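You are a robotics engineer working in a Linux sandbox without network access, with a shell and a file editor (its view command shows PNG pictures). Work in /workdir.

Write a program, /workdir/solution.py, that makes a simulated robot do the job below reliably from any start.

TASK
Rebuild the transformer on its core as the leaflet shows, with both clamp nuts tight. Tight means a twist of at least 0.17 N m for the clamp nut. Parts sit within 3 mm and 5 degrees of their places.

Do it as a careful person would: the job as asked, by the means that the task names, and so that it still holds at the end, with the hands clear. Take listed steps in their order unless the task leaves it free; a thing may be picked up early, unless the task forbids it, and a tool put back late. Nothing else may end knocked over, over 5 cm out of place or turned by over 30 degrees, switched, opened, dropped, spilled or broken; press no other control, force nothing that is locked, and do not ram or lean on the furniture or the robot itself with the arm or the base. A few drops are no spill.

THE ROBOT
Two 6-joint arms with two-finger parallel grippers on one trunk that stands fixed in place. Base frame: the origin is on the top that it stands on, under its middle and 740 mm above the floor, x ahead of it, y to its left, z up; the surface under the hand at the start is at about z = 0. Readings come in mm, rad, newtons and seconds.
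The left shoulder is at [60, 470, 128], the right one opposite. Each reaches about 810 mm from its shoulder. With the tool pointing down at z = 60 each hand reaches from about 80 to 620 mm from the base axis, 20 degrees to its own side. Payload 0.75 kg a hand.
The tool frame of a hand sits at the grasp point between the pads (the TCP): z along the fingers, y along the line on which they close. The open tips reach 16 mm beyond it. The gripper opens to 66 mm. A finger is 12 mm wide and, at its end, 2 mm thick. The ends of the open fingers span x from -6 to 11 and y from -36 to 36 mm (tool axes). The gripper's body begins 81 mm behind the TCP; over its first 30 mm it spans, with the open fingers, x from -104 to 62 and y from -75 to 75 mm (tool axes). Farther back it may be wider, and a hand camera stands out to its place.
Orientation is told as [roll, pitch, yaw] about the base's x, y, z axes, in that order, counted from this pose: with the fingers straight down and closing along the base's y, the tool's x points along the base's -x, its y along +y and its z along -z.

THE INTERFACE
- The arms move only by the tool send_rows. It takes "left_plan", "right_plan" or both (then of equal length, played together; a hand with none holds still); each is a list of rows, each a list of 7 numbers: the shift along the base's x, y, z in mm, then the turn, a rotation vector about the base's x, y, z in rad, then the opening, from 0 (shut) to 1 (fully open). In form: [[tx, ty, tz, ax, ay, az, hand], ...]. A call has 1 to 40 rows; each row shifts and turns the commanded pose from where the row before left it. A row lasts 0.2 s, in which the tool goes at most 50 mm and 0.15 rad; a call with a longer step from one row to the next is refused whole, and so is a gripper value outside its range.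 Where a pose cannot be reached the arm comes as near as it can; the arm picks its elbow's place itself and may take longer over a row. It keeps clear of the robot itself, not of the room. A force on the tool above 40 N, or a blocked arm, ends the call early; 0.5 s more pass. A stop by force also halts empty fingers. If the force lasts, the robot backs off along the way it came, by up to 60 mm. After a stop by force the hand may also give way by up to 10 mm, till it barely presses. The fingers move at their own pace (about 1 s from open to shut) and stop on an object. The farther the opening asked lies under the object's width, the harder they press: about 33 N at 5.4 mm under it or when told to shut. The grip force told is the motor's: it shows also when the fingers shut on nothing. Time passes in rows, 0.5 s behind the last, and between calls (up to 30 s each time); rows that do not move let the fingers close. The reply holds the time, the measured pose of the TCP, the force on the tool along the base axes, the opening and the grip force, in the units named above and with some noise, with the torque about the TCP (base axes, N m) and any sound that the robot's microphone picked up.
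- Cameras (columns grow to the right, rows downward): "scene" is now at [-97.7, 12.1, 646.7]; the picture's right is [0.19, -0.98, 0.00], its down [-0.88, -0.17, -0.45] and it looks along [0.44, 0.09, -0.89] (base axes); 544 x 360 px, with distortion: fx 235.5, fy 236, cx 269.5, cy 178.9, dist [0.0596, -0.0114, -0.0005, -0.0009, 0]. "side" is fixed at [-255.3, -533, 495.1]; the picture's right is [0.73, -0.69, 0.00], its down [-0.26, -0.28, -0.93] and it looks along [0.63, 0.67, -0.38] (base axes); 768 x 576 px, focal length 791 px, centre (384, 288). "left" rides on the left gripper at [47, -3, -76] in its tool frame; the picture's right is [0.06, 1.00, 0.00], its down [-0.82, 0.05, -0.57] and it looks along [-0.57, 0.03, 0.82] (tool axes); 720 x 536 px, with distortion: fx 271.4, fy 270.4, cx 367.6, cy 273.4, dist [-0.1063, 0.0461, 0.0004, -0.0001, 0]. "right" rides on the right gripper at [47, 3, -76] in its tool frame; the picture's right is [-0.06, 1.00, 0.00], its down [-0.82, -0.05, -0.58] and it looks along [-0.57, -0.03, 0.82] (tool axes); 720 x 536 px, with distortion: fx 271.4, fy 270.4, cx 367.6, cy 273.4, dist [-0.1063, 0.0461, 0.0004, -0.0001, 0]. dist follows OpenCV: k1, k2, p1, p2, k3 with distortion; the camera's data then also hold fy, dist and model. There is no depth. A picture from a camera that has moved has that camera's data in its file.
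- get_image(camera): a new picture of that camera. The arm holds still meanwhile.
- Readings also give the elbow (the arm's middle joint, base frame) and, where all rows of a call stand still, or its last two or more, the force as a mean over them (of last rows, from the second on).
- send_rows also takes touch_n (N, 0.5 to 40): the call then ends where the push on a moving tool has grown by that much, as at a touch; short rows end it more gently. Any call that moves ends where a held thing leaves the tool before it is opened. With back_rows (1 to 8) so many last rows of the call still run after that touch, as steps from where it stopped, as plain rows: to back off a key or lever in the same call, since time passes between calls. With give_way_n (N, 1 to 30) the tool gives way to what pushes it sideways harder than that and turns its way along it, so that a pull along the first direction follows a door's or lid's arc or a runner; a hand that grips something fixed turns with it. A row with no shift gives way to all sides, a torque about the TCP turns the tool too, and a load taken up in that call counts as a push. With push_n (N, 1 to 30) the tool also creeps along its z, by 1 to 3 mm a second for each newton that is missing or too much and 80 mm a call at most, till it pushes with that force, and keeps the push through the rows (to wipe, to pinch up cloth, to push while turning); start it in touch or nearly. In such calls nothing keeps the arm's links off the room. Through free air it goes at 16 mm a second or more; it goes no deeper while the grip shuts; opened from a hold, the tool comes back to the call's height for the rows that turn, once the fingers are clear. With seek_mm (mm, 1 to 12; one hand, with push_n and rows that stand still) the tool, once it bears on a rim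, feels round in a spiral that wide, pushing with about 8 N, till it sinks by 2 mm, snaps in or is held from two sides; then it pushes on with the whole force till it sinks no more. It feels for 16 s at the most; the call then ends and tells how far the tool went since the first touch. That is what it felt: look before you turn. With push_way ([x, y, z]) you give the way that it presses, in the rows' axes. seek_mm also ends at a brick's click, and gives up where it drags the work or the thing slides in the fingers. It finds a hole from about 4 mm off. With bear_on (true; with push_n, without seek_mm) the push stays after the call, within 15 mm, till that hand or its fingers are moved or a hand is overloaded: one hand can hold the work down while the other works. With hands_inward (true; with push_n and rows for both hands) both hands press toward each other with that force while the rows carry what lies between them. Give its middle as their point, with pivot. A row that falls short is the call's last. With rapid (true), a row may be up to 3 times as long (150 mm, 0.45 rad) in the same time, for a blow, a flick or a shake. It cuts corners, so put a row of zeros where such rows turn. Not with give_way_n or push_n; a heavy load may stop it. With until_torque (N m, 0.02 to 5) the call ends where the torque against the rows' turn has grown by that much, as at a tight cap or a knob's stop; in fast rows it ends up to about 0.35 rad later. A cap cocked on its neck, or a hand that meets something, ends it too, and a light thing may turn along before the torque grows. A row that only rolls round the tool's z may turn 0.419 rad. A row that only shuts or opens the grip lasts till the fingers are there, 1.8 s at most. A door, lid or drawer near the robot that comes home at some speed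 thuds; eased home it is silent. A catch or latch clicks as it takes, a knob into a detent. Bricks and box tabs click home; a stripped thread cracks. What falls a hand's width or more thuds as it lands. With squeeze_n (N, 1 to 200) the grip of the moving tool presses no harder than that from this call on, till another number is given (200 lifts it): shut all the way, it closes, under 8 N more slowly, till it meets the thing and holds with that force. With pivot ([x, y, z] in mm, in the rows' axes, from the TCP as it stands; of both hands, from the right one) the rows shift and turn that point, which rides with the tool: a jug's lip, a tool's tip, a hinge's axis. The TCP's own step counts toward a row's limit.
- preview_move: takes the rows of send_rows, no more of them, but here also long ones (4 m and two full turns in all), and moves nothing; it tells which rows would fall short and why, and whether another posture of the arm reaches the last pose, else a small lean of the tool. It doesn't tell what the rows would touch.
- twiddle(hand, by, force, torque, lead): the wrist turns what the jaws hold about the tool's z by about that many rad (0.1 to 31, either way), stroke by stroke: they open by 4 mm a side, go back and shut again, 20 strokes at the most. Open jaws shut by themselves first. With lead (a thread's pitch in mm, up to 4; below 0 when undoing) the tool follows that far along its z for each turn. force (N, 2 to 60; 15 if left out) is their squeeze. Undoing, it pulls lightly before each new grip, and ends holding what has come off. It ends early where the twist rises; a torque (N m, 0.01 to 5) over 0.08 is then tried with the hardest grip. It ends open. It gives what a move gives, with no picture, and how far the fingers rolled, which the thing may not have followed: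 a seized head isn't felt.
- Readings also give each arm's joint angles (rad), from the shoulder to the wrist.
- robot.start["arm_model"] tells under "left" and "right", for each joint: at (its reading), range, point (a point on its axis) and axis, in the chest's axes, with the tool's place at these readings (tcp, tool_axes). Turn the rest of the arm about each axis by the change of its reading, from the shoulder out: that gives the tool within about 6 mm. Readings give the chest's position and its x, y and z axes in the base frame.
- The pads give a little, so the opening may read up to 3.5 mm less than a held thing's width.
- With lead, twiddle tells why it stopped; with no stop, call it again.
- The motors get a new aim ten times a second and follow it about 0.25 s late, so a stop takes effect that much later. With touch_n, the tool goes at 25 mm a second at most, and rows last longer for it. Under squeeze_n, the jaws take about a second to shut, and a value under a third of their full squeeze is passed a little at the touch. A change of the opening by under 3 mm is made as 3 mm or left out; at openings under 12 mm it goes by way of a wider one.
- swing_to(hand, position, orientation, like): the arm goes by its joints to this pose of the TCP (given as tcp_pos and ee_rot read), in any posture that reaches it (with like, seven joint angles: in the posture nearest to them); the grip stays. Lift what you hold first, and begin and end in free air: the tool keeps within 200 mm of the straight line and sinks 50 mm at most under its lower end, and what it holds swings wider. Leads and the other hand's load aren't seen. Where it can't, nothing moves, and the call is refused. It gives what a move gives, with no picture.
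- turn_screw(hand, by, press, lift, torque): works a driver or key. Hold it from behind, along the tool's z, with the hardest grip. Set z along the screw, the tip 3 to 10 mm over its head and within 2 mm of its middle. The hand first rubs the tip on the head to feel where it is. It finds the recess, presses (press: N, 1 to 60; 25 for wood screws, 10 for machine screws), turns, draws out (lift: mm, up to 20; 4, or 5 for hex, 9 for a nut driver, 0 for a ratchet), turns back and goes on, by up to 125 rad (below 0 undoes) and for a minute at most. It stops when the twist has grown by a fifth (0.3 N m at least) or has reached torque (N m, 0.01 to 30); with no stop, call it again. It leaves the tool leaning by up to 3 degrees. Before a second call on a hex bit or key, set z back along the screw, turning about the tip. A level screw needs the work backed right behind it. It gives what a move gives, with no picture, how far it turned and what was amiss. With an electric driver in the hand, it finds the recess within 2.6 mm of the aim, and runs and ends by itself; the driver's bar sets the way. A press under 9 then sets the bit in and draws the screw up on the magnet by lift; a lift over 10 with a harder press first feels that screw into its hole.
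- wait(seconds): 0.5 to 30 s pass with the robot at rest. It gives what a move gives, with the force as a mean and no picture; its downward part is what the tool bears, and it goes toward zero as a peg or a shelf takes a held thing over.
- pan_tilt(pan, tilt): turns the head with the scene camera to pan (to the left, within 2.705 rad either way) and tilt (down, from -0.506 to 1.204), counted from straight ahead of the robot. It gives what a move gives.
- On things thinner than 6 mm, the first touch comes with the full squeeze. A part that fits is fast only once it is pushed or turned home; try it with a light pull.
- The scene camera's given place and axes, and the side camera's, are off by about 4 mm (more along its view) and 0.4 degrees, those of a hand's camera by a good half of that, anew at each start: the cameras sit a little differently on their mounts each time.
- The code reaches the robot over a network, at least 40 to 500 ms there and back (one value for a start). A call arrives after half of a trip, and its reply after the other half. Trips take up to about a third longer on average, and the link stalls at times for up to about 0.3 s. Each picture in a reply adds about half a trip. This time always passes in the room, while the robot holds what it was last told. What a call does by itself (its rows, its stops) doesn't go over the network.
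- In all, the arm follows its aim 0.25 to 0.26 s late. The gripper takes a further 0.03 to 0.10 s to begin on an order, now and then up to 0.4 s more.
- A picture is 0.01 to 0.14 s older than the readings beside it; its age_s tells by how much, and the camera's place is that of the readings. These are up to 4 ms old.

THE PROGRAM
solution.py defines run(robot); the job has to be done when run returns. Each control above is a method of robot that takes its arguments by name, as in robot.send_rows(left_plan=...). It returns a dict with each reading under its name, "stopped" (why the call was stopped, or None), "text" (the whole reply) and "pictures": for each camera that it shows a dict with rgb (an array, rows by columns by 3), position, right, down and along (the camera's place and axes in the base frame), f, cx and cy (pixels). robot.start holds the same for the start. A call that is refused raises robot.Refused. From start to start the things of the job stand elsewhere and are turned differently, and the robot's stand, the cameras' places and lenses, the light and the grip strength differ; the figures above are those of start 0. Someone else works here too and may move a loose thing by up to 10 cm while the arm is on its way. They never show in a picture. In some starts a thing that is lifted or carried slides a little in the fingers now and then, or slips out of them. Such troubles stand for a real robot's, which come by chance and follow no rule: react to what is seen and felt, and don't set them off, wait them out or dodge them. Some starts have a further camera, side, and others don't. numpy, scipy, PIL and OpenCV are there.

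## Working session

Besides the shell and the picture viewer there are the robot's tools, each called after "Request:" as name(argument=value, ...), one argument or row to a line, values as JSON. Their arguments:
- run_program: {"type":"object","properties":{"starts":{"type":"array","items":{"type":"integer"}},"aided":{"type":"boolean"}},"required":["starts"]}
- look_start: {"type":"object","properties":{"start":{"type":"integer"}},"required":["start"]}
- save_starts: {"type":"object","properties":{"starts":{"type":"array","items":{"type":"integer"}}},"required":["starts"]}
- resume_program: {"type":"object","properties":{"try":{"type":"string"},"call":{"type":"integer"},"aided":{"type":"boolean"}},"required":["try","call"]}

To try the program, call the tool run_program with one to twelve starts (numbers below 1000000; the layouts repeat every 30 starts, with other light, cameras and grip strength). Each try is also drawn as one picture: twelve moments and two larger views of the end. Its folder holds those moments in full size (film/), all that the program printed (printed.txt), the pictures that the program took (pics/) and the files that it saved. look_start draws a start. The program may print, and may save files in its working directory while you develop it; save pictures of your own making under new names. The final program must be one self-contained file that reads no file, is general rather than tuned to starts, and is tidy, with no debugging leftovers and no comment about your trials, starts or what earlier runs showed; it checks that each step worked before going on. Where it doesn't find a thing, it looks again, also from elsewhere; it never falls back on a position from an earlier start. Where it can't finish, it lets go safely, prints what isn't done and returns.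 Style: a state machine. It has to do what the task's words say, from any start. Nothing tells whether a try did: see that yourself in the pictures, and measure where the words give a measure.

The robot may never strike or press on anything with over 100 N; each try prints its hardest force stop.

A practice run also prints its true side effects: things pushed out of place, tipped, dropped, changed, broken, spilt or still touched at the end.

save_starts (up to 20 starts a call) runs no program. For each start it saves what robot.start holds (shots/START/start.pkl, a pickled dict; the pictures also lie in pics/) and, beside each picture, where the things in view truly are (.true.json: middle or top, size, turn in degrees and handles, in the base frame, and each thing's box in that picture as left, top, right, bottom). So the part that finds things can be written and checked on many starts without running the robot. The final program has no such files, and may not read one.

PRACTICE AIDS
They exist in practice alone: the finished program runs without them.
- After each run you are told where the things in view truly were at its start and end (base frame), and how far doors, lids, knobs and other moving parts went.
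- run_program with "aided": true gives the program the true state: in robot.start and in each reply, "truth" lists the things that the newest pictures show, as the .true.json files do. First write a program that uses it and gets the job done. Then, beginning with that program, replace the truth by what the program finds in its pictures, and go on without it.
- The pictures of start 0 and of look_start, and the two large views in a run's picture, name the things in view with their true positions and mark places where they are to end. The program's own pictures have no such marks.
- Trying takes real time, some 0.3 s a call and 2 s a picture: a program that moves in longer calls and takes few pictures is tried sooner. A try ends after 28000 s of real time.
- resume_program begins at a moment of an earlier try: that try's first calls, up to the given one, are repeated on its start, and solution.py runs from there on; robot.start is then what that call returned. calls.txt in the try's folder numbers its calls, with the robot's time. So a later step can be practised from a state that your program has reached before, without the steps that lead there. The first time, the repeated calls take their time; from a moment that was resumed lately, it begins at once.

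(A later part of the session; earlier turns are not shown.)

```bash
cd /workdir && cat src/f_world.py src/g_plan.py
```

```text
# ---------------------------------------------------------------- what is known of the table

PARTS = ("bare winding", "taped winding", "yoke", "clamp bar", "shunt", "shunt", "nut", "nut")
HEAD_ERRORS = (4, 4, 6, 0.4, 0.4, 0.4)
GOOD_FIT = {"core": 0.45, "bare winding": 0.4, "taped winding": 0.4, "yoke": 0.27, "clamp bar": 0.42,
            "shunt": 0.33, "nut": 0.3}


class Thing:
    """A thing lies on the table, or it rides on a carrier: a hand or the core."""

    def __init__(self, kind, belief):
        self.kind, self.belief = kind, belief
        self.lie = kind                     # the name of its shape as it lies now
        self.index = belief.add(np.array([400, 0, 0]), np.ones(3))
        self.found = False
        self.doubts = 0                     # times in a row that it was not where it was looked for
        self.inspected = False              # seen from close by where it lies now
        self.fallen = False                 # it isn't known which side is up
        self.carrier, self.riding = None, None
        self.seat = None
        self.tight = False

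    @property
    def shape(self):
        return SHAPES[self.lie]

    @property
    def pose(self):
        if self.carrier is None:
            return flat_pose(*self.belief.mean[self.index])
        return (self.carrier.tool if isinstance(self.carrier, Arm) else self.carrier.pose) @ self.riding

    def lay(self, place, sigmas, source, twists, ray=UP):
        """It lies at this place, as told by a camera or a hand whose errors move it by these twists."""
        shifts = twists[:, :3] + np.cross(twists[:, 3:], (*place[:2], 0))
        shifts -= np.outer(shifts[:, 2], ray / ray[2])
        self.belief.derive(self.index, place, sigmas, source, np.c_[shifts[:, :2], twists[:, 5]].T)
        self.found, self.inspected, self.carrier = True, False, None

    def stir(self, size=1.0):
        """It may have been pushed a little."""
        self.belief.loosen(self.index, size * np.array([0.6, 0.6, 0.01]))

    def lose(self, fallen=False):
        """It isn't where it was thought to be; that place is kept as the first one to search."""
        self.belief.reset(self.index, (*self.pose[:2, 3], yaw_of(self.pose)), np.ones(3))
        self.found, self.carrier, self.seat, self.tight = False, None, None, False
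        self.doubts += 1
        self.fallen = self.kind != "core" and (fallen or self.doubts > 1)


class World:
    """The arms and the things, kept up to date from the pictures."""

    def __init__(self, robot):
        self.robot, self.belief = robot, Belief()
        self.arms = [Arm(robot, side, self.belief) for side in ("left", "right")]
        self.head = self.belief.add(np.zeros(6), np.ones(6))
        self.stand = stand_shape([arm.chain.shoulder for arm in self.arms])
        self.leaflet, self.core, *self.parts = (Thing(kind, self.belief) for kind in ("leaflet", "core", *PARTS))
        for arm in self.arms:
            view = View(robot.start["pictures"][arm.side])
            self.sight_fingers(arm, view)

    def bodies(self, without=()):
        things = (self.leaflet, self.core, *self.parts)
        placed = [thing for thing in things if thing.found and (thing.carrier is not self.core or self.core.found)]
        return [(thing.shape, thing.pose) for thing in placed if thing not in without]

    def obstacles(self, without=()):
        return np.vstack([self.stand.cloud, *(apply(T, shape.cloud) for shape, T in self.bodies(without))])

    def loose(self):
        return [thing for thing in (self.core, *self.parts) if thing.carrier is None]

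    def missing(self):
        return [thing for thing in self.loose() if not thing.found]

    def riders(self, carrier):
        return [part for part in self.parts if part.carrier is carrier]

    def load(self, arm):
        return next(iter(self.riders(arm)), None)

    def survey_from_head(self):
        view = View(self.robot.get_image(camera="scene")["pictures"]["scene"])
        twists = freedoms(view.camera, HEAD_ERRORS)
        view.camera = screw(self.belief.mean[self.head] @ twists) @ view.camera
        T = find_leaflet(view)
        self.leaflet.lay((*T[:2, 3], yaw_of(T)), (4, 4, 0.02), self.head, twists, T[:3, 3] - view.camera[:3, 3])
        sought = [thing for thing in self.loose() if (thing is not self.core if thing.found else thing.doubts < 3)]
        self.survey(view, sought, self.head, twists, [], (0.6, 0.6, 0.6, 0.6))

    def survey_from_hand(self, arm, view):
        fingers = (finger_shape(arm.opening), arm.tool)
        self.survey(view, self.missing(), arm.index, arm.camera_twists, [fingers], (0.7, 0.7, 0.7, 0.85))

    def survey(self, view, sought, source, twists, hands, least_scores):
        """Look for things over the whole view; those still near their known places are left as they are."""
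        bodies = [(self.stand, np.eye(4)), *hands, *self.bodies(sought)]
        places = Survey(view, bodies).find([thing.kind for thing in sought], least_scores)
        gap = lambda thing, place: norm(thing.pose[:2, 3] - place[1:3]) if thing.found else 500
        pairs = [(thing, place) for thing in sought for place in places if place[0] == thing.kind]
        while pairs:
            thing, place = min(pairs, key=lambda pair: gap(*pair))
            pairs = [pair for pair in pairs if pair[0] is not thing and pair[1] is not place]
            if gap(thing, place) > 12:
                thing.lay(place[1:4], (3, 3, 0.08), source, twists, (*place[1:3], 0) - view.camera[:3, 3])

    def sight_fingers(self, arm, view):
        """The fingers in the hand's own picture tell how its camera is mounted."""
        view.camera = arm.camera
        index, twists = arm.index[6:], -arm.camera_twists[6:]
        free = self.belief.spread(index, twists, freedoms(view.camera, (0.3, 0.3, 0.3, 0.05, 0.05, 0.05)))
        fit = search(view, finger_edges(), arm.tool, free)
        if fit.score > 0.6:
            self.belief.update(index, twists, free, fit)

    def screens(self, arm, without):
        """The bodies that may hide a thing from a hand's camera."""
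        near = [(shape, T) for shape, T in self.bodies(without) if norm(T[:2, 3] - arm.tool[:2, 3]) < 300]
        return [(finger_shape(arm.opening), arm.tool), *near]

    def sight(self, arm, view, thing, least=None):
        """Fit a thing that stands on the table. Gives its pose as this arm has it here, or None."""
        T = thing.pose
        index = np.r_[arm.index, thing.index]
        twists = np.vstack([-arm.camera_twists, freedoms(pose(T[:3, 3]), (1, 1, 0, 0, 0, math.degrees(1)))])
        free = self.belief.spread(index, twists, freedoms(view.camera, PICTURE_NOISE))
        riders = self.riders(thing)
        screens, attached = self.screens(arm, [thing, *riders]), [(part.shape, part.riding) for part in riders]
        fit = search(view, thing.shape, T, free, screens, attached)
        if "winding" in thing.kind and not thing.inspected:
            turned = search(view, thing.shape, T @ flat_pose(0, 0, math.pi / 2), free, screens)
            if turned.score > fit.score:
                fit = turned
                self.belief.mean[thing.index[2]] += math.pi / 2
        if fit.score < (least or GOOD_FIT[thing.kind]) or fit.count < 25:
            return None
        seen = inverse(view.camera) @ fit.pose
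        self.belief.update(index, twists, free, fit)
        view.camera = arm.camera
        return view.camera @ seen

    def sight_core(self, arm, view):
        """Like sight; a poor fit is tried again with room for a push."""
        seen = self.sight(arm, view, self.core, 0.6)
        if seen is None:
            self.core.stir(8)
            seen = self.sight(arm, view, self.core)
        return seen

    def fit_near(self, arm, view, part, T, free):
        return search(view, part.shape, T, free, self.screens(arm, [part]))

    def sight_near(self, arm, view, part, T, free, least=None):
        """Fit a part that is off the table near this pose. Gives its pose, or None."""
        fit = self.fit_near(arm, view, part, T, free)
        return fit.pose if fit.score > (least or GOOD_FIT[part.kind]) and fit.count > 15 else None

    def weigh_lies(self, arm, view, part, guesses):
        """Fit each guess (merit, lie, pose) at how a fallen part lies to one more view; with none, begin them."""
        sigmas = (1, 1, 0.4, 0, 0, 2) if guesses else (6, 6, 0, 0, 0, 15)
        guesses = guesses or [(0, lie, part.pose @ flat_pose(0, 0, turn * QUARTER / 2)) for lie in SHAPES
                              if lie.startswith(part.kind) for turn in range(8 if lie == "nut on edge" else 1)]
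        weighed = []
        for merit, lie, T in guesses:
            fit = search(view, SHAPES[lie], T, freedoms(T, sigmas), self.screens(arm, [part]))
            weighed.append((merit + fit.score - 0.004 * fit.amounts @ fit.amounts, lie, fit.pose))
        return sorted(weighed, key=lambda guess: -guess[0])[:5]


# ---------------------------------------------------------------- planning

# A part's place on the core: x along the core, z of its underside, and the z at which it begins to go on.
Seat = namedtuple("Seat", "kind x z entry")
SEATS = (Seat("bare winding", 0, 22.7, 70.7), Seat("shunt", -24, 41.7, 70.7), Seat("shunt", 24, 41.7, 70.7),
         Seat("taped winding", 0, 50.7, 70.7), Seat("yoke", 0, 70.7, 70.7), Seat("clamp bar", 0, 86.7, STUD_TOP),
         Seat("nut", -STUD_X, 96.7, STUD_TOP), Seat("nut", STUD_X, 96.7, STUD_TOP))

# Where the fingers can take each kind: x, y, height of their tips, yaw, width, cost.
# A part is fitted with a hold that costs nothing; the others only serve to bring it nearer.
WINDING_HOLDS = [(0, 0, 6, 0, 58, 0), (0, 23, 6, 0, 12, 1), (0, -23, 6, 0, 12, 1),
                 (24, 0, 6, QUARTER, 14, 1), (-24, 0, 6, QUARTER, 14, 1)]
HOLDS = {
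    "core": [(0, 0, 28, 0, 32, 0)],
    "bare winding": WINDING_HOLDS,
    "taped winding": WINDING_HOLDS,
    "yoke": [(0, 0, 4, 0, 32, 0), (14, 0, 4, 0, 32, 2), (-14, 0, 4, 0, 32, 2)],
    "clamp bar": [(0, 0, 2.5, 0, 24, 0), (18, 0, 2.5, 0, 24, 2), (-18, 0, 2.5, 0, 24, 2)],
    "shunt": [(0, 0, 2.5, 0, 40, 0), (0, 0, 2.5, QUARTER, 14, 0.1)],
    "nut": [(0, 0, 3, yaw, 23.6, 0) for yaw in np.arange(6) * math.pi / 6],
    "yoke on edge": [(0, 0, 19, 0, 16, 0)],
    "clamp bar on edge": [(0, 0, 13, 0, 10, 0)],
    "shunt on edge": [(0, 0, 7, QUARTER, 9, 0)],
    "nut upside down": [(0, 0, 2.5, yaw, 23.6, 0) for yaw in np.arange(6) * math.pi / 6],
    "nut on edge": [(-3.5, 0, 4, 0, 23.6, 0)],
}
# Turns that set a fallen part right. A block is tipped till it falls flat; a nut is turned by a quarter at a time.
TURNS = {
    "yoke on edge": [(0.75, 0, 0), (-0.75, 0, 0)],
    "clamp bar on edge": [(0.7, 0, 0), (-0.7, 0, 0)],
    "shunt on edge": [(0, 0.87, 0), (0, -0.87, 0)],
    "nut upside down": [QUARTER * np.array([math.sin(a), -math.cos(a), 0]) for a in np.arange(12) * math.pi / 6],
    "nut on edge": [(0, QUARTER, 0)],
}
PAD = np.array([0, 0, 13.0])                # the middle of the pads in the tool's frame
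TIP = 17.7
GRIP_POINT = np.array([0.8, 0, TIP])        # between the fingertips, near the axis that the wrist rolls about
WEIGHTS = {"bare winding": 3.0, "taped winding": 3.0, "yoke": 3.8, "clamp bar": 3.0}
NEAR_RADIUS, FAR_RADIUS = 290, 528          # the ring round a shoulder in which parts are fitted best
MOST_MISFIT = 17                            # how far outside that ring they still can be
RELAY_COST = 2.5

Grasp = namedtuple("Grasp", "pose width opening cost fitting")
# One trip of a thing: to its seat (target in the core's frame), or, with no seat, to a target on the table.
Trip = namedtuple("Trip", "cost arm thing grasp target seat sliding", defaults=(None, False))


@lru_cache(maxsize=None)
def grasps(lie):
    """Tool poses in a thing's frame, upright and leaned about the line on which the fingers close."""
    found = []
    for x, y, tip, yaw, width, cost in HOLDS[lie]:
        for half in (0, math.pi):
            for lean in (0, 12, -12, 24, -24, 36, -36, 46, -46):
                contact = tool_pose((x, y, tip + TIP - PAD[2] + abs(lean) / 15), yaw + half)
                G = contact @ pose(axes=rotation((0, rad(lean), 0))) @ pose(-PAD)
                opening = min(66, round(width) + (14 if width < 20 else 18))
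                found.append(Grasp(G, width, opening, cost + (lean / 22) ** 2, cost == 0 and lean == 0))
    return sorted(found, key=lambda grasp: grasp.cost)


def fitting_grasps(kind):
    return [grasp for grasp in grasps(kind) if grasp.fitting]


def effort(arm, T, opening, cloud, weight, rise=12, margin=10):
    """What it costs to work at a tool pose, coming from above; infinite if the hand can't get there."""
    strain = arm.strain(shifted(T, rise * UP), weight)
    if strain == math.inf or hand_shape(0).lowest(T) < 0.5:
        return math.inf
    gap = min(hand_shape(opening).clearance(arm.within_reach(shifted(T, z * UP)), cloud) for z in (0, 35, 70, 110))
    return math.inf if gap < 1.5 else strain + 4 * max(0, 1 - gap / margin) ** 2


def cheapest(options):
    """The option whose first entry is lowest, or None if there is no finite one."""
    return min((option for option in options if option[0] < math.inf), key=lambda option: option[0], default=None)


class Planner:
    """Chooses arms, grasps and the places where one arm leaves a part for the other."""

    def __init__(self, world):
        self.world = world

    def takes(self, thing, arms=None, choice=None, lifting=True):
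        """(cost, arm, grasp) for each way to take a thing where it lies, cheapest first."""
        ways, cloud, weight = [], self.world.obstacles([thing]), lifting * WEIGHTS.get(thing.kind, 0)
        for arm in arms or self.world.arms:
            for grasp in choice or grasps(thing.lie):
                if sum(cost < grasp.cost for cost, way, _ in ways if way is arm) >= 4:
                    break
                cost = effort(arm, thing.pose @ grasp.pose, grasp.opening, cloud, weight)
                ways.append((grasp.cost + cost, arm, grasp))
        return sorted((way for way in ways if way[0] < math.inf), key=lambda way: way[0])

    def fitting(self, arm, G, opening, seat, cloud):
        """(cost, pose on the core) for the best way round to seat a part that is held with the tool at G."""
        yaws = np.arange(8) * math.pi / 4 if seat.kind == "nut" else (0, math.pi)
        targets = [flat_pose(seat.x, 0, yaw, seat.z) for yaw in yaws]
        return cheapest((3 * effort(arm, self.world.core.pose @ target @ G, opening, cloud, WEIGHTS.get(seat.kind, 0),
                                    seat.entry - seat.z + 10, 3), target) for target in targets)

    def next_trip(self, seat):
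        """The trip that brings a part straight to this seat, or else nearer to the arm that can seat it."""
        world, trips = self.world, []
        parts = [part for part in world.parts if part.kind == seat.kind and part.found and not part.seat]
        parts = [part for part in parts if part.carrier] or parts
        if any(part.lie != part.kind for part in parts):
            return self.turn_trip(next(part for part in parts if part.lie != part.kind))
        upright = fitting_grasps(seat.kind)
        cloud = world.obstacles()
        fits = [(self.fitting(arm, upright[0].pose, upright[0].opening, seat, cloud), arm) for arm in world.arms]
        fits = {arm: fit[0] for fit, arm in fits if fit}
        for part in parts if fits else ():
            for cost, arm, grasp in self.takes(part, list(fits), upright):
                trips.append(Trip(cost + fits[arm], arm, part, grasp, None, seat))
        builder = min(fits, key=fits.get, default=None)
        if builder and all(trip.cost > RELAY_COST + fits[builder] for trip in trips):
            relays = (self.relay(part, builder) or self.slide_trip(part) for part in parts)
            trips += [trip._replace(cost=trip.cost + RELAY_COST + fits[builder]) for trip in relays if trip]
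        return cheapest(trips)

    def nut_trip(self, nut):
        """The trip to a nut that is on its stud but not yet tight."""
        takes = self.takes(nut, choice=fitting_grasps("nut"))
        return cheapest(Trip(cost, arm, nut, grasp, flat_pose(nut.seat.x, 0, 0, nut.seat.z), nut.seat)
                        for cost, arm, grasp in takes)

    def free_spots(self, part, cloud, arms):
        """(cost, pose) for the best places to put a part down where these arms reach it with ease."""
        spots = GRID[56:-56:8, 40:-80:8].reshape(-1, 2)
        room = cKDTree(cloud[:, :2]).query(spots)[0] - abs(part.shape.corners()[:, 1]).max()
        costs = (np.maximum(70 - room, 0) / 45) ** 2 + norm(spots - part.pose[:2, 3], axis=1) / 3000
        for arm in arms:
            costs += (np.maximum(abs(norm(spots - arm.chain.shoulder[:2], axis=1) - 420) - 80, 0) / 70) ** 2
        return [(costs[k], flat_pose(*spots[k], yaw)) for k in np.argsort(costs)[:40]
                for yaw in np.arange(12) * math.pi / 6]

    def relay(self, part, taker, reserved=(), takes=None):
        """A trip to a free place on the table where the taker can pick the part up."""
        cloud, weight = np.vstack([self.world.obstacles([part]), *reserved]), WEIGHTS.get(part.kind, 0)
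        work = lambda arm, T, grasp: effort(arm, T @ grasp.pose, grasp.opening, cloud, weight, margin=20)
        best = None
        for cost, arm, grasp in (takes or self.takes(part))[:4]:
            for more, T in self.free_spots(part, cloud, (arm, taker)):
                if best and best.cost < cost + more + 0.3:
                    break
                total = cost + more + work(arm, T, grasp)
                if total < math.inf and part.shape.clearance(T, cloud) > 14:
                    total += min(work(taker, T, upright) for upright in fitting_grasps(part.lie)[:4])
                    best = cheapest([Trip(total, arm, part, grasp, T), *([best] if best else [])])
        return best

    def turn_trip(self, part):
        """The trip that turns a fallen part toward its right side, or first brings it to where that can be done."""
        cloud, weight, best = self.world.obstacles([part]), WEIGHTS.get(part.kind, 0), None
        for tilt in map(part.shape.tipped, TURNS[part.lie]):
            choice = [grasp for grasp in grasps(part.lie) if (tilt @ grasp.pose)[2, 2] < -0.63]
            for cost, arm, grasp in self.takes(part, choice=choice)[:4]:
                for more, T in self.free_spots(part, cloud, [arm]):
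                    if best and best.cost < cost + more + 0.3:
                        break
                    total = cost + more + effort(arm, T @ tilt @ grasp.pose, grasp.opening, cloud, weight, margin=25)
                    if total < math.inf and part.shape.clearance(T @ tilt, cloud) > 35:
                        best = cheapest([Trip(total, arm, part, grasp, T @ tilt), *([best] if best else [])])
        return best or cheapest(filter(None, (self.relay(part, arm) for arm in self.world.arms)))

    def misfit(self, thing, poses):
        """For poses of a thing, how far its middle, or the worst of the core's studs, is outside the arms' rings."""
        places = [(x, 0, 0) for x in ((-STUD_X, 0, STUD_X) if thing.kind == "core" else (0,))]
        points = np.array([apply(T, places)[:, :2] for T in poses])
        radii = np.array([norm(points - arm.chain.shoulder[:2], axis=2) for arm in self.world.arms])
        return np.maximum(radii - FAR_RADIUS, NEAR_RADIUS - radii).min(0).max(1)

    def slide_trip(self, thing):
        """The trip that drags a heavy thing to where the arms can work on it, or first clears its way."""
        world, start = self.world, thing.pose
        shifts = np.arange(-160, 161, 8)
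        steps = np.stack(np.meshgrid(shifts, shifts, (0, 0.2, -0.2, 0.4, -0.4)), -1).reshape(-1, 3)
        moved = lambda step: stepped(start, np.array([*step[:2], 0, 0, 0, step[2]]))
        misfit = self.misfit(thing, [moved(step) for step in steps])
        rank = (norm(steps[:, :2], axis=1) / 45) ** 2 + 2 * abs(steps[:, 2]) + (np.maximum(misfit, 0) / 8) ** 2
        rank[(misfit > MOST_MISFIT / 2) | (norm(steps[:, :2], axis=1) < 10)] = math.inf
        cloud, takes = world.obstacles([thing]), self.takes(thing, lifting=False)
        movable = [part for part in world.parts if part.found and not part.carrier and part is not thing]
        fixed = cKDTree(world.obstacles([thing, *movable, *world.riders(thing)]))
        best = None
        for k in np.argsort(rank)[:300]:
            if best and best[0] < rank[k]:
                break
            swept = np.vstack([apply(moved(steps[k] * share), thing.shape.cloud)
                               for share in np.linspace(0, 1.15, 7)[1:]])
            if fixed.query(swept, distance_upper_bound=10)[0].min() < 10:
                continue
            blocking = [part for part in movable if part.shape.clearance(part.pose, swept) < 8]
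            for cost, arm, grasp in takes[:4]:
                cost += rank[k] + 4 * len(blocking) + max(
                    effort(arm, moved(steps[k] * share) @ grasp.pose, grasp.opening, cloud, 0) for share in (0.5, 1))
                trip = Trip(cost, arm, thing, grasp, moved(steps[k]), sliding=True)
                best = cheapest([(cost, trip, blocking, swept), *([best] if best else [])])
        if best is None:
            return None
        _, trip, blocking, swept = best
        return self.relay(blocking[0], trip.arm, [swept]) if blocking else trip
```

```bash
cd /workdir && cat src/a_geometry.py | head -110; cat src/b_shapes.py | sed -n 95,225p
```

```text
import math
from collections import namedtuple
from contextlib import suppress
from enum import Enum, auto
from functools import cached_property, lru_cache, reduce

import cv2
import numpy as np
from scipy.spatial import ConvexHull, cKDTree
from scipy.spatial.transform import Rotation

UP = np.array([0.0, 0.0, 1.0])
DOWN = np.diag([-1.0, 1.0, -1.0])          # tool axes with the fingers straight down
QUARTER = math.pi / 2
rad, norm = math.radians, np.linalg.norm


# ---------------------------------------------------------------- geometry

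def rotation(vector):
    return cv2.Rodrigues(np.asarray(vector, float))[0]


def rotvec(matrix):
    return Rotation.from_matrix(matrix[:3, :3]).as_rotvec()


def pose(place=(0, 0, 0), axes=None):
    T = np.eye(4)
    T[:3, 3] = place
    if axes is not None:
        T[:3, :3] = axes
    return T


def flat_pose(x, y, yaw, z=0.0):
    return pose((x, y, z), rotation((0, 0, yaw)))


def tool_pose(place, yaw, lean=(0, 0)):
    """A pose with the fingers down, turned by yaw and then leaned by a level rotation vector."""
    return pose(place, rotation((*lean, 0)) @ rotation((0, 0, yaw)) @ DOWN)


def inverse(T):
    return pose(-T[:3, :3].T @ T[:3, 3], T[:3, :3].T)


def apply(T, points):
    return np.asarray(points, float) @ T[:3, :3].T + T[:3, 3]


def shifted(T, shift):
    return pose(T[:3, 3] + shift, T[:3, :3])


def at_height(T, z):
    return pose((*T[:2, 3], z), T[:3, :3])


def yaw_of(T):
    return math.atan2(T[1, 0], T[0, 0])


def lean_of(T):
    """Angle between a frame's z axis and the vertical line."""
    return math.acos(min(1.0, abs(T[2, 2])))


def wrap(angle, period=2 * math.pi):
    return (angle + period / 2) % period - period / 2


def unit(v):
    return v / np.maximum(norm(v, axis=-1, keepdims=True), 1e-9)


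def difference(goal, now):
    """Shift and rotation vector that take one pose to the other."""
    return np.r_[goal[:3, 3] - now[:3, 3], rotvec(goal[:3, :3] @ now[:3, :3].T)]


def stepped(T, step):
    return pose(T[:3, 3] + step[:3], rotation(step[3:]) @ T[:3, :3])


def screw(twist):
    """The rigid motion of a twist (velocity of the origin, angular velocity)."""
    v, w = twist[:3], twist[3:]
    angle = max(norm(w), 1e-6)
    wv = np.cross(w, v)
    return pose(v + wv * (1 - math.cos(angle)) / angle ** 2
                + np.cross(w, wv) * (angle - math.sin(angle)) / angle ** 3, rotation(w))


def freedoms(frame, sigmas):
    """Twists along and about a frame's axes, each scaled by its standard deviation (mm, degrees)."""
    axes, origin = frame[:3, :3].T, frame[:3, 3]
    shifts = [np.r_[a, 0, 0, 0] * s for a, s in zip(axes, sigmas[:3]) if s]
    turns = [np.r_[np.cross(origin, a), a] * rad(s) for a, s in zip(axes, sigmas[3:]) if s]
    return np.array(shifts + turns)


    def clearance(self, T, cloud):
        """The distance, up to 40 mm, from this shape at a pose to the nearest point of a cloud."""
        local = apply(inverse(T), cloud[abs(cloud[:, :2] - T[:2, 3]).max(1) < 220])
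        gaps = [40.0]
        for planes, _, corners in self.solids:
            near = local[((local > corners.min(0) - 40) & (local < corners.max(0) + 40)).all(1)]
            gaps.append((near @ planes[:, :3].T + planes[:, 3]).max(1).min(initial=40))
        return min(gaps)


def cast(bodies, origin, rays):
    """Distance, material and face normal that each ray meets first among posed shapes."""
    depth = np.full(len(rays), np.inf)
    material = np.full(len(rays), TABLE)
    normal = np.zeros((len(rays), 3))
    for shape, T in bodies:
        start, ways = apply(inverse(T), origin), rays @ T[:3, :3]
        for planes, kind, _ in shape.solids:
            slope = ways @ planes[:, :3].T
            reach = -(planes[:, :3] @ start + planes[:, 3]) / np.where(slope == 0, 1e-12, slope)
            entries = np.where(slope < 0, reach, -np.inf)
            entry, leave = entries.max(1), np.where(slope < 0, np.inf, reach).min(1)
            hit = np.flatnonzero((entry < leave) & (entry > 0) & (entry < depth))
            depth[hit], material[hit] = entry[hit], kind
            normal[hit] = planes[entries[hit].argmax(1), :3] @ T[:3, :3].T
    return depth, material, normal


def finger_shape(opening):
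    """Both fingers in the tool frame."""
    blade = [(7, 0, 17), (-4, 0, 17), (7, 2, 17), (-4, 2, 17),
             (23, 6, -45), (-28, 7, -50), (21, 23, -43), (-26, 23, -50)]
    root = [(x, y, z) for x, z in ((27, -46), (29, -54), (16, -64), (0, -81), (-31, -81), (-31, -52), (18, -42))
            for y in (6, 29)]
    shape = Shape()
    for side in (1, -1):
        for points in (blade, root):
            shape.hull((np.array(points, float) + (0, opening / 2, 0)) * (1, side, 1), FINGER)
    return shape


@lru_cache(maxsize=None)
def hand_shape(opening):
    """The fingers, their rail, the wrist and the brackets of the cameras."""
    shape = finger_shape(opening)
    for outline, z0, z1 in ((rectangle(-34, 34, -72, 72), -115, -75), (rectangle(-42, 36, -36, 36), -225, -110),
                            (rectangle(30, 64, -18, 18), -100, -64), (rectangle(-106, -30, -26, 26), -150, -96)):
        shape.prism(outline, z0, z1, FINGER, edges=False)
    return shape


def finger_edges():
    """Those edges of the wide open fingers that stand out in the hand's camera."""
    shape = Shape(1.5)
    for side in (1, -1):
        corners = np.array([(6.15, 33.38, 17.73), (-2.23, 33.38, 17.73), (6.15, 41.21, 17.73),
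                            (-28, 40.82, -50), (20, 56, -38), (20, 40.82, -38)]) * (1, side, 1)
        near, far, outer, far_root, outer_root, _ = corners
        shape.hull(corners, BLACK)
        facing = (0.7, 0, -0.7)
        for a, b, share in ((far, far_root, 0.7), (outer, outer_root, 0.55), (near, far, 1)):
            shape.line(a, a + share * (b - a), facing, facing, mark=1)
    return shape


def core_shape():
    shape = Shape().prism(rectangle(-88, 88, -42, 42), 0, 6, PLATE).prism(rectangle(-48, 48, -16, 16), 6, 22, IRON)
    for x0, x1 in ((-48, -32), (-16, 16), (32, 48)):
        shape.prism(rectangle(x0, x1, -16, 16), 22, LEG_TOP, IRON)
    for x in (-STUD_X, STUD_X):
        shape.prism(circle(x, 0, 2.9), 6, STUD_TOP - 1.2, STEEL)
        shape.prism(circle(x, 0, 1.9), STUD_TOP - 1.2, STUD_TOP, STEEL)
    return shape


def winding_shape(material):
    corner = [(25 + 6 * math.cos(a), 23 + 6 * math.sin(a)) for a in np.linspace(0, math.pi / 2, 5)]
    end = [(17, -29), *((x, -y) for x, y in corner[::-1]), *corner, (17, 29)]
    shape = Shape()
    for side in (1, -1):
        shape.prism(side * np.array(end), 0, 19, material)
        shape.prism(side * np.array(rectangle(-17, 17, 17, 29)), 0, 19, material)
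    return shape


def block_shape(length, width, height, material):
    outline = rectangle(-length / 2, length / 2, -width / 2, width / 2)
    shape = Shape(1.5).prism(outline, 0, height, material)
    shape.repeat = np.array([0, 4, 0]) if material == IRON else None
    return shape


def nut_shape(wheel, collar):
    """A knurled wheel and a narrower collar, each between two heights."""
    shape = Shape(1.5).prism(circle(0, 0, 12.33, 36), *wheel, BLACK).hole(0, 0, 14, 3.3)
    return shape.prism(circle(0, 0, 7.5, 16), *collar, BLACK, edges=collar > wheel)


def leaflet_shape():
    """The leaflet on its stand; the origin is in the middle of its lower edge, x points behind it."""
    return Shape(4).hull([(x, y, z) for x, z in ((0, 0), (135, 265), (192, 0)) for y in (-210, 210)], STEEL)


def stand_shape(shoulders):
    """The feet of the arms and the head's pole."""
    shape = Shape(4).prism(circle(0, 0, 52, 12), 0, 80, FINGER, edges=False)
    shape.hull([(*p, z) for x, z in ((0, 80), (-107, 420)) for p in circle(x, 0, 26, 8)], FINGER)
    for x, y, _ in shoulders:
        shape.prism(circle(x, y, 122, 12), 0, 25, FINGER, edges=False)
        shape.prism(circle(x, y, 85, 12), 25, 140, FINGER, edges=False)
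    return shape


LEG_TOP, STUD_X, STUD_TOP = 70, 68, 106
SHAPES = {
    "leaflet": leaflet_shape(),
    "core": core_shape(),
    "bare winding": winding_shape(COPPER),
    "taped winding": winding_shape(TAPE),
    "shunt": block_shape(14, 40, 9, IRON),
    "yoke": block_shape(96, 32, 16, IRON),
    "clamp bar": block_shape(160, 24, 10, STEEL).hole(-STUD_X, 0, 9.5, 4).hole(STUD_X, 0, 9.5, 4),
    "nut": nut_shape((4, 14), (0, 4)),
    "yoke on edge": block_shape(96, 16, 32, BLACK),
    "clamp bar on edge": block_shape(160, 10, 24, STEEL),
    "shunt on edge": block_shape(9, 40, 14, IRON),
    "nut upside down": nut_shape((0, 10), (10, 14)),
    "nut on edge": nut_shape((0, 10), (10, 14)).on_edge((0, QUARTER, 0)),
}
```

```bash
cd /workdir && awk '/== RUN_NUT/{f=1} f' runs/041_start1/dev.txt | grep -v "^    v[0-9]" | cut -c1-210 | sed -n 1,150p
```

```text
== RUN_NUT call 358 557s t=529 
    roll [2.8]  at 2.79 [210.9  89.3 121.3] F [ 2 -4  0] tw 0.06 lead 0.003 ore 53/-100/0 bar 92/-100/0 nut 110/166/0 op 23.1 
    move [209  91 139] err [-0.9 -0.7  0.9 -0.4  0.3 -0. ] F [  3 -10   2] 
    roll [-5.58]  at -2.79 [212.   91.4 138.4] F [ 3 -6 -2] tw 0.04 lead 0.006 ore 53/-100/0 bar 92/-100/0 nut 110/167/0 op 44.2 
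    move [210  92 126] err [ 0.4 -0.  -0.3  0.1  0.1  0.1] F [ 2 -2  4] 
    nudge True 4 calls [0.22 0.06 0.44] [-0.2 -0.  -0.4]
    closed True 22.9 29.1
    nut on core [-67.51   0.05 102.9 ]
    roll [5.6]  at 2.79 [209.4  91.5 123.2] F [ 0 -1  0] tw 0.01 lead 0.003 ore 53/-100/0 bar 92/-100/0 nut 109/-152/0 op 22.9 
    move [209  91 138] err [-1.3  1.9  1.2 -0.1 -0.1 -0.1] F [ 0  0 -6] 
    roll [-5.59]  at -2.80 [211.   88.5 140.8] F [ 1 -2 -2] tw -0.01 lead 0.005 ore 53/-100/0 bar 92/-100/0 nut 109/-152/0 op 43.9 
    move [210  92 125] err [ 1.5 -0.6  0.2 -0.3 -0.3 -0.1] F [ 1 -1  4] 
    nudge True 1 calls [-0.14 -0.64  0.59] [-0.5 -0.3  0.1]
    closed True 23.1 28.5
    nut on core [-67.51   0.22 101.9 ]
    roll [5.6]  at 2.80 [209.4  91.4 120.9] F [ 1 -3  4] tw 0.04 lead 0.001 ore 53/-100/0 bar 92/-100/0 nut 108/-113/0 op 23.1 
    move [209  91 137] err [ 1.2 -0.9  3.2 -0.5 -0.3  0. ] F [ 0  0 -5] 
    roll [-5.59]  at -2.80 [209.6  89.3 138.2] F [ 2 -4 -2] tw 0.01 lead 0.008 ore 53/-100/0 bar 92/-100/0 nut 108/-113/0 op 44.2 
    move [210  92 125] err [ 1.2 -1.2  1.8 -0.5 -0.2 -0.2] F [ 1 -1  3] 
    nudge True 2 calls [-0.33  0.43  0.48] [ 0.1 -0.4 -0.1]
    closed True 23.1 28.5
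    nut on core [-67.54   0.25 101.29]
    roll [5.59]  at 2.79 [206.6  91.2 122.2] F [ 0 -5 -2] tw 0.11 lead 0.005 ore 53/-101/0 bar 92/-101/0 nut 107/-71/0 op 23.1 
    move [209  91 136] err [-0.5  1.4  0.4  0.2  0.1  0. ] F [ 0  0 -6] 
    roll [-5.59]  at -2.80 [210.6  89.  140.7] F [ 1 -1 -2] tw -0.03 lead 0.008 ore 53/-101/0 bar 92/-101/0 nut 107/-71/0 op 44.2 
    move [207  92 124] err [ 2.   1.   1.  -0.2 -0.   0.1] F [ 1 -1  4] 
    nudge True 8 calls [-0.44  0.42 -0.6 ] [ 0.4 -0.3 -0.5]
    closed True 23.1 29.1
    nut on core [-67.62   0.12 100.81]
    roll [5.61]  at 2.79 [205.7  91.3 121.9] F [-2 -1 -4] tw 0.05 lead 0.001 ore 53/-101/0 bar 92/-102/0 nut 106/-30/0 op 23.1 
    move [206  91 136] err [-0.5  1.7 -0.2 -0.  -0.1 -0.1] F [ 1 -1 -5] 
    roll [-5.59]  at -2.80 [208.2  88.9 140.4] F [ 2 -2 -2] tw 0.02 lead 0.011 ore 53/-101/0 bar 92/-102/0 nut 106/-30/0 op 44.2 
    move [206  92 123] err [ 1.1 -0.3  1.5 -0.4 -0.3 -0.1] F [0 1 1] 
    nudge True 2 calls [0.   0.27 0.73] [-0.1 -0.2 -0.2]
    closed True 23.1 29.5
    nut on core [-67.59   0.12  99.67]
    roll [5.6]  at 2.79 [205.1  91.8 118.6] F [-1  3  2] tw 0.06 lead 0.002 ore 53/-101/0 bar 92/-102/0 nut 105/10/0 op 23.1 
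    move [205  92 135] err [-0.6  0.1  1.6  0.  -0.2 -0. ] F [ 0  0 -5] 
    roll [-5.59]  at -2.81 [205.5  90.4 137.5] F [ 0  2 -4] tw -0.00 lead 0.007 ore 53/-101/0 bar 92/-102/0 nut 105/10/0 op 44.2 
    move [205  92 122] err [ 0.9  0.8  2.2  0.1 -0.1  0.1] F [-1 -2  4] 
    nudge True 1 calls [-0.51 -0.11  0.64] [ 0.1 -0.1 -0.3]
    closed True 23.1 29.1
    nut on core [-67.57   0.27  98.64]
    roll [5.6]  at 2.80 [205.   92.1 117.9] F [ 0 -2  3] tw 0.03 lead 0.005 ore 53/-101/0 bar 92/-102/0 nut 104/50/0 op 23.1 
    move [205  92 134] err [-0.5 -0.1  1.2 -0.6 -0.1  0. ] F [-1  0 -5] 
    roll [-5.59]  at -2.80 [204.8  89.1 136.9] F [ 2 -4 -2] tw -0.00 lead 0.009 ore 53/-101/0 bar 92/-102/0 nut 104/50/0 op 44.2 
    move [205  92 121] err [ 0.8 -1.5  2.6 -0.6 -0.3 -0.1] F [ 1 -2  4] 
    nudge True 2 calls [ 0.22 -0.39  0.94] [-0.3 -0.2 -0.2]
    closed True 23.1 28.8
    nut on core [-67.57   0.38  97.74]
    roll [5.42] STOP at 1.74 [203.9  91.2 117.2] F [ 1 -3  2] tw -0.11 lead 0.000 ore 53/-102/0 bar 94/-102/2 nut 103/151/0 op 23.1 
    move [204  91 160] err [ 0.9 -2.6  2.2 -0.2 -0.1 -0.6] F [ 0  0 -5] 
== CHECK call 438 698s t=658 
    judge nut True [ 0.1  0.3 -0.5]
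== PLAN call 439 700s t=658 
== TAKE call 439 700s t=658 ('right', 'nut', '', array([396., -12.]), 'lean 0', array([170., -20.]), '2.9')
    move [330 451 230] err [ 0.3 -3.1 -1.1  0.3  0.3  0.4] F [ 7 -1  3] 
    move [396 -12  82] err [ 2.  -1.2 -1.2 -0.1  0.2 -0. ] F [-10 -13  -1] 
    move [396 -11  42] err [-2.6  0.6 -0.6 -0.1  0.1 -0.1] F [0 2 3] 
    move [396 -11  36] err [-2.   0.4 -1.2 -0.2 -0.  -0.1] F [ 9 13  0] 
    move [396 -11  36] err [0.7 0.2 1.3 0.1 0.  0. ] F [10 14 -1] 
    move [396 -11  24] err [-0.1 -0.3  1.5 -0.1  0.2  0.1] F [ 0 -1  2] 
    nudge True 1 calls [-0.48 -0.66 -1.07] [-0.2  0.3  0. ]
    closed True 23.1 28.9
== SET_DOWN call 449 714s t=678 
    move [170 -20  51] err [ 0.9 -4.  -1.1  0.3 -0.  -0.1] F [0 0 2] 
    move [170 -20  33] err [ 0.3 -0.2  0.9 -0.2 -0.1 -0.1] F [0 0 3] 
    move [170 -20  23] err [ 0.3 -0.1 -0.7 -0.3 -0.  -0. ] F [0 1 2] 
    dip 3.7 [170.7 -21.6  19.8] F [ 0 -1  2]
    dip 0.4 [170.7 -21.7  19.4] F [ 0 -2  5]
    move [171 -20  51] err [ 0.6  0.9  4.3  0.6 -0.1 -0.1] F [ 0  1 -6] 
== PLAN call 458 726s t=689 
== TAKE call 458 726s t=689 ('left', 'nut', '', array([171., -22.]), 'lean 0', 'seat', '0.0')
    move [ 330 -451  230] err [ 2.1 -0.6  1.4 -0.1 -0.3 -0.1] F [4 0 0] 
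    move [171 -22  82] err [ 6.7  2.2  2.6  0.2 -0.1 -0.1] F [-3 12 -2] 
    move [171 -21  42] err [-1.3  0.7 -1.8  0.1  0.1 -0.1] F [ 0 -2  3] 
    move [170 -22  36] err [-0.8 -0.4  0.2 -0.1  0.  -0.2] F [ 0 -2  4] 
    move [170 -22  24] err [-0.3 -0.  -0.5 -0.1  0.  -0. ] F [ 0 -2  4] 
    nudge True 1 calls [-0.4  -0.38  0.27] [-0.3 -0.  -0.1]
    closed True 23.1 28.9
== CARRY call 467 739s t=707 
    move [231 225 153] err [-0.9 -1.5 -2.4 -0.  -0.2 -0.2] F [ 1 -1  4] 
    part vs seat [ 1.2 -1.5 38.4 -0.2  0.6  0.2]
    move [230 225 140] err [-0.3 -0.1  0.1 -0.2  0.3  0.3] F [ 0 -1  4] 
== ALIGN call 470 748s t=714 
    part vs seat [ 0.2 -0.4 23.1 -0.3 -0.2 -0.3]
    move [230 225 133] err [ 0.4  0.6  0.6  0.1  0.  -0. ] F [ 0 -1  5] 
    nudge True 1 calls [-0.09 -0.22 -0.01] [-0.2 -0.2 -0.3]
    part vs seat [ 0.1  0.1 13.3  0.1 -0.1  0.2]
== INSERT call 474 754s t=717 
    nudge True 0 calls [ 0.03 -0.13 -0.  ] [-0.2 -0.1 -0.2]
    dip 3.2 [ 0.   0.4 10.1  0.7 -0.3  0.2] F [-2  1  0]
    nudge True 0 calls [ 0.39 -0.09 -0.  ] [-0.5 -0.6 -0.2]
    dip 1.7 [ 0.5 -0.   8.5  1.  -0.4  0.2] F [-2  0  2]
    dip 1.2 [ 0.6  0.2  7.3  1.2 -0.6  0.4] F [-1  1  2]
    dip 2.5 [-0.   0.4  4.7  1.5 -0.7  0.4] F [-2  2  5]
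    part vs seat [-0.   0.1  5.1  1.4 -0.6  0.4]
    judge nut True [-0.   0.1  5.1]
== RUN_NUT call 479 763s t=722 
    roll [2.55]  at 2.78 [230.2 224.9 120.9] F [-1 -1  5] tw 0.02 lead 0.022 ore 53/-102/0 bar 94/-102/2 nut 110/-73/0 nut 103/152/0 op 23.1 
    move [229 226 137] err [ 0.1  0.5 -0.  -0.2 -0.1  0.1] F [ 4 -6  1] 
    roll [-5.59]  at -2.80 [230.  226.  137.9] F [ 1 -3  0] tw -0.00 lead 0.018 ore 53/-102/0 bar 94/-102/2 nut 110/-73/0 nut 103/152/0 op 44.2 
    move [230 226 125] err [ 0.3 -0.1 -1.3 -0.1 -0.1 -0.4] F [-1 -1  3] 
    nudge True 1 calls [ 0.18  0.17 -0.21] [-0.4 -0.4  0. ]
    closed True 23.1 28.7
    nut on core [ 68.47   0.13 101.8 ]
    roll [5.6]  at 2.80 [230.  225.3 121.2] F [-2  1  3] tw 0.06 lead 0.023 ore 53/-102/0 bar 94/-102/2 nut 109/-32/0 nut 103/152/0 op 23.1 
    move [229 225 136] err [-1.1  0.8  2.9 -0.2 -0.3  0.2] F [ 1 -1 -4] 
    roll [-5.6]  at -2.80 [231.4 223.9 138.6] F [ 1 -1 -2] tw 0.06 lead 0.018 ore 53/-102/0 bar 94/-102/2 nut 109/-32/0 nut 103/152/0 op 44.2 
    move [230 226 124] err [ 0.9  0.4  1.3  0.1 -0.3  0.2] F [-1  0  4] 
    nudge True 3 calls [ 0.45 -0.34  1.01] [-0.3 -0.5 -0.3]
    closed True 22.9 29.1
    nut on core [ 68.45   0.11 101.04]
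    roll [5.6]  at 2.79 [229.3 226.  119.7] F [-2  0  3] tw 0.06 lead 0.026 ore 53/-102/0 bar 93/-102/2 nut 108/9/0 nut 104/152/0 op 22.9 
    move [230 225 136] err [-0.3 -0.8  0.4 -0.2 -0.4 -0.1] F [ 1  0 -4] 
    roll [-5.59]  at -2.81 [231.  224.5 138.2] F [ 1  0 -1] tw 0.01 lead 0.017 ore 53/-102/0 bar 93/-102/2 nut 108/9/0 nut 104/152/0 op 43.9 
    move [230 226 123] err [ 0.6 -0.5  1.5  0.  -0.3  0.2] F [ 0 -1  3] 
    nudge True 3 calls [0.23 0.41 1.09] [ 0.  -0.3 -0.1]
    closed True 23.1 29.3
    nut on core [68.41  0.14 99.89]
    roll [5.6] STOP at 0.88 [230.9 226.4 120.9] F [-1  2  0] tw -0.09 lead 0.000 ore 53/-102/0 bar 93/-102/2 nut 107/167/0 nut 104/152/0 op 23.1 
    move [230 224 135] err [ 0.1  1.5 -1.3  0.1 -0.  -0. ] F [ 0  1 -5] 
    roll [-3.65]  at -2.80 [230.5 222.1 138.9] F [ 1  0 -2] tw 0.02 lead 0.018 ore 53/-102/0 bar 93/-102/2 nut 107/167/0 nut 104/152/0 op 44.2 
    move [230 226 123] err [-0.9  1.2  1.2  0.1  0.2  0.2] F [1 0 3] 
    nudge True 3 calls [-0.57  0.3  -0.26] [-0.1  0.1 -0.1]
    closed True 23.1 29.2
    nut on core [68.55  0.14 99.45]
    roll [5.59] STOP at -2.57 [230.4 226.2 120.6] F [-2  3  0] tw -0.09 lead 0.000 ore 53/-102/0 bar 93/-102/2 nut 107/161/0 nut 104/152/0 op 23.1 
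    move [230 226 135] err [ 1.2 -1.1  0.9 -0.1 -0.4  0.4] F [ 0 -2 -5] 
    roll [-0.24]  at -2.80 [229.1 225.6 135.8] F [-1  2 -5] tw -0.03 lead 0.016 ore 53/-102/0 bar 93/-102/2 nut 107/161/0 nut 104/152/0 op 44.2 
    move [230 226 123] err [-0.8  1.1  0.4  0.2  0.1 -0.1] F [1 0 3] 
    nudge True 2 calls [-0.19 -0.71 -0.11] [-0.5 -0.3 -0. ]
    closed True 23.1 29.1
    nut on core [68.45  0.11 99.42]
    roll [5.61] STOP at -1.93 [231.2 225.9 120.2] F [0 1 1] tw -0.12 lead 0.000 ore 53/-102/0 bar 93/-102/1 nut 107/122/0 nut 104/152/0 op 23.1 
    move [231 225 135] err [-0.2  0.8  1.   0.1 -0.2  0.1] F [ 0  0 -6] 
    roll [-0.87]  at -2.79 [230.5 224.4 135.1] F [ 2 -3 -2] tw -0.04 lead 0.006 ore 53/-102/0 bar 93/-102/1 nut 107/122/0 nut 104/152/0 op 44.2 
    move [230 226 123] err [ 0.2 -0.4 -1.5  0.4  0.2 -0.3] F [2 0 4] 
    nudge True 1 calls [ 0.13 -0.21  0.  ] [-0.  -0.1  0. ]
    closed True 23.1 29.6
    nut on core [68.56  0.11 99.21]
    roll [5.6] STOP at -2.52 [230.4 226.4 118.7] F [ 4 -2  2] tw -0.12 lead 0.000 ore 53/-102/0 bar 93/-102/1 nut 107/106/0 nut 104/152/0 op 23.1 
    move [230 226 135] err [-0.1  0.6  0.3 -0.2 -0.1 -0.2] F [ 0  0 -5] 
    roll [-0.26]  at -2.79 [230.7 224.7 135.8] F [ 3 -2 -1] tw 0.02 lead 0.017 ore 53/-102/0 bar 93/-102/1 nut 107/106/0 nut 104/152/0 op 43.9 
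    move [230 226 123] err [-0.1  1.9  0.4  0.2 -0.1 -0.2] F [0 0 4] 
    nudge True 2 calls [-0.27 -0.61  0.48] [-0.6 -0.5 -0.2]
    closed True 23.1 29.2
    nut on core [68.53  0.17 99.32]
    roll [5.59] STOP at -2.30 [230.6 225.6 119.7] F [ 0  1 -1] tw -0.10 lead 0.000 ore 53/-102/0 bar 93/-102/1 nut 107/89/0 nut 104/152/0 op 22.9 
    move [231 226 135] err [ 0.4  0.9  0.8  0.1 -0.1  0.5] F [ 0  0 -5] 
```

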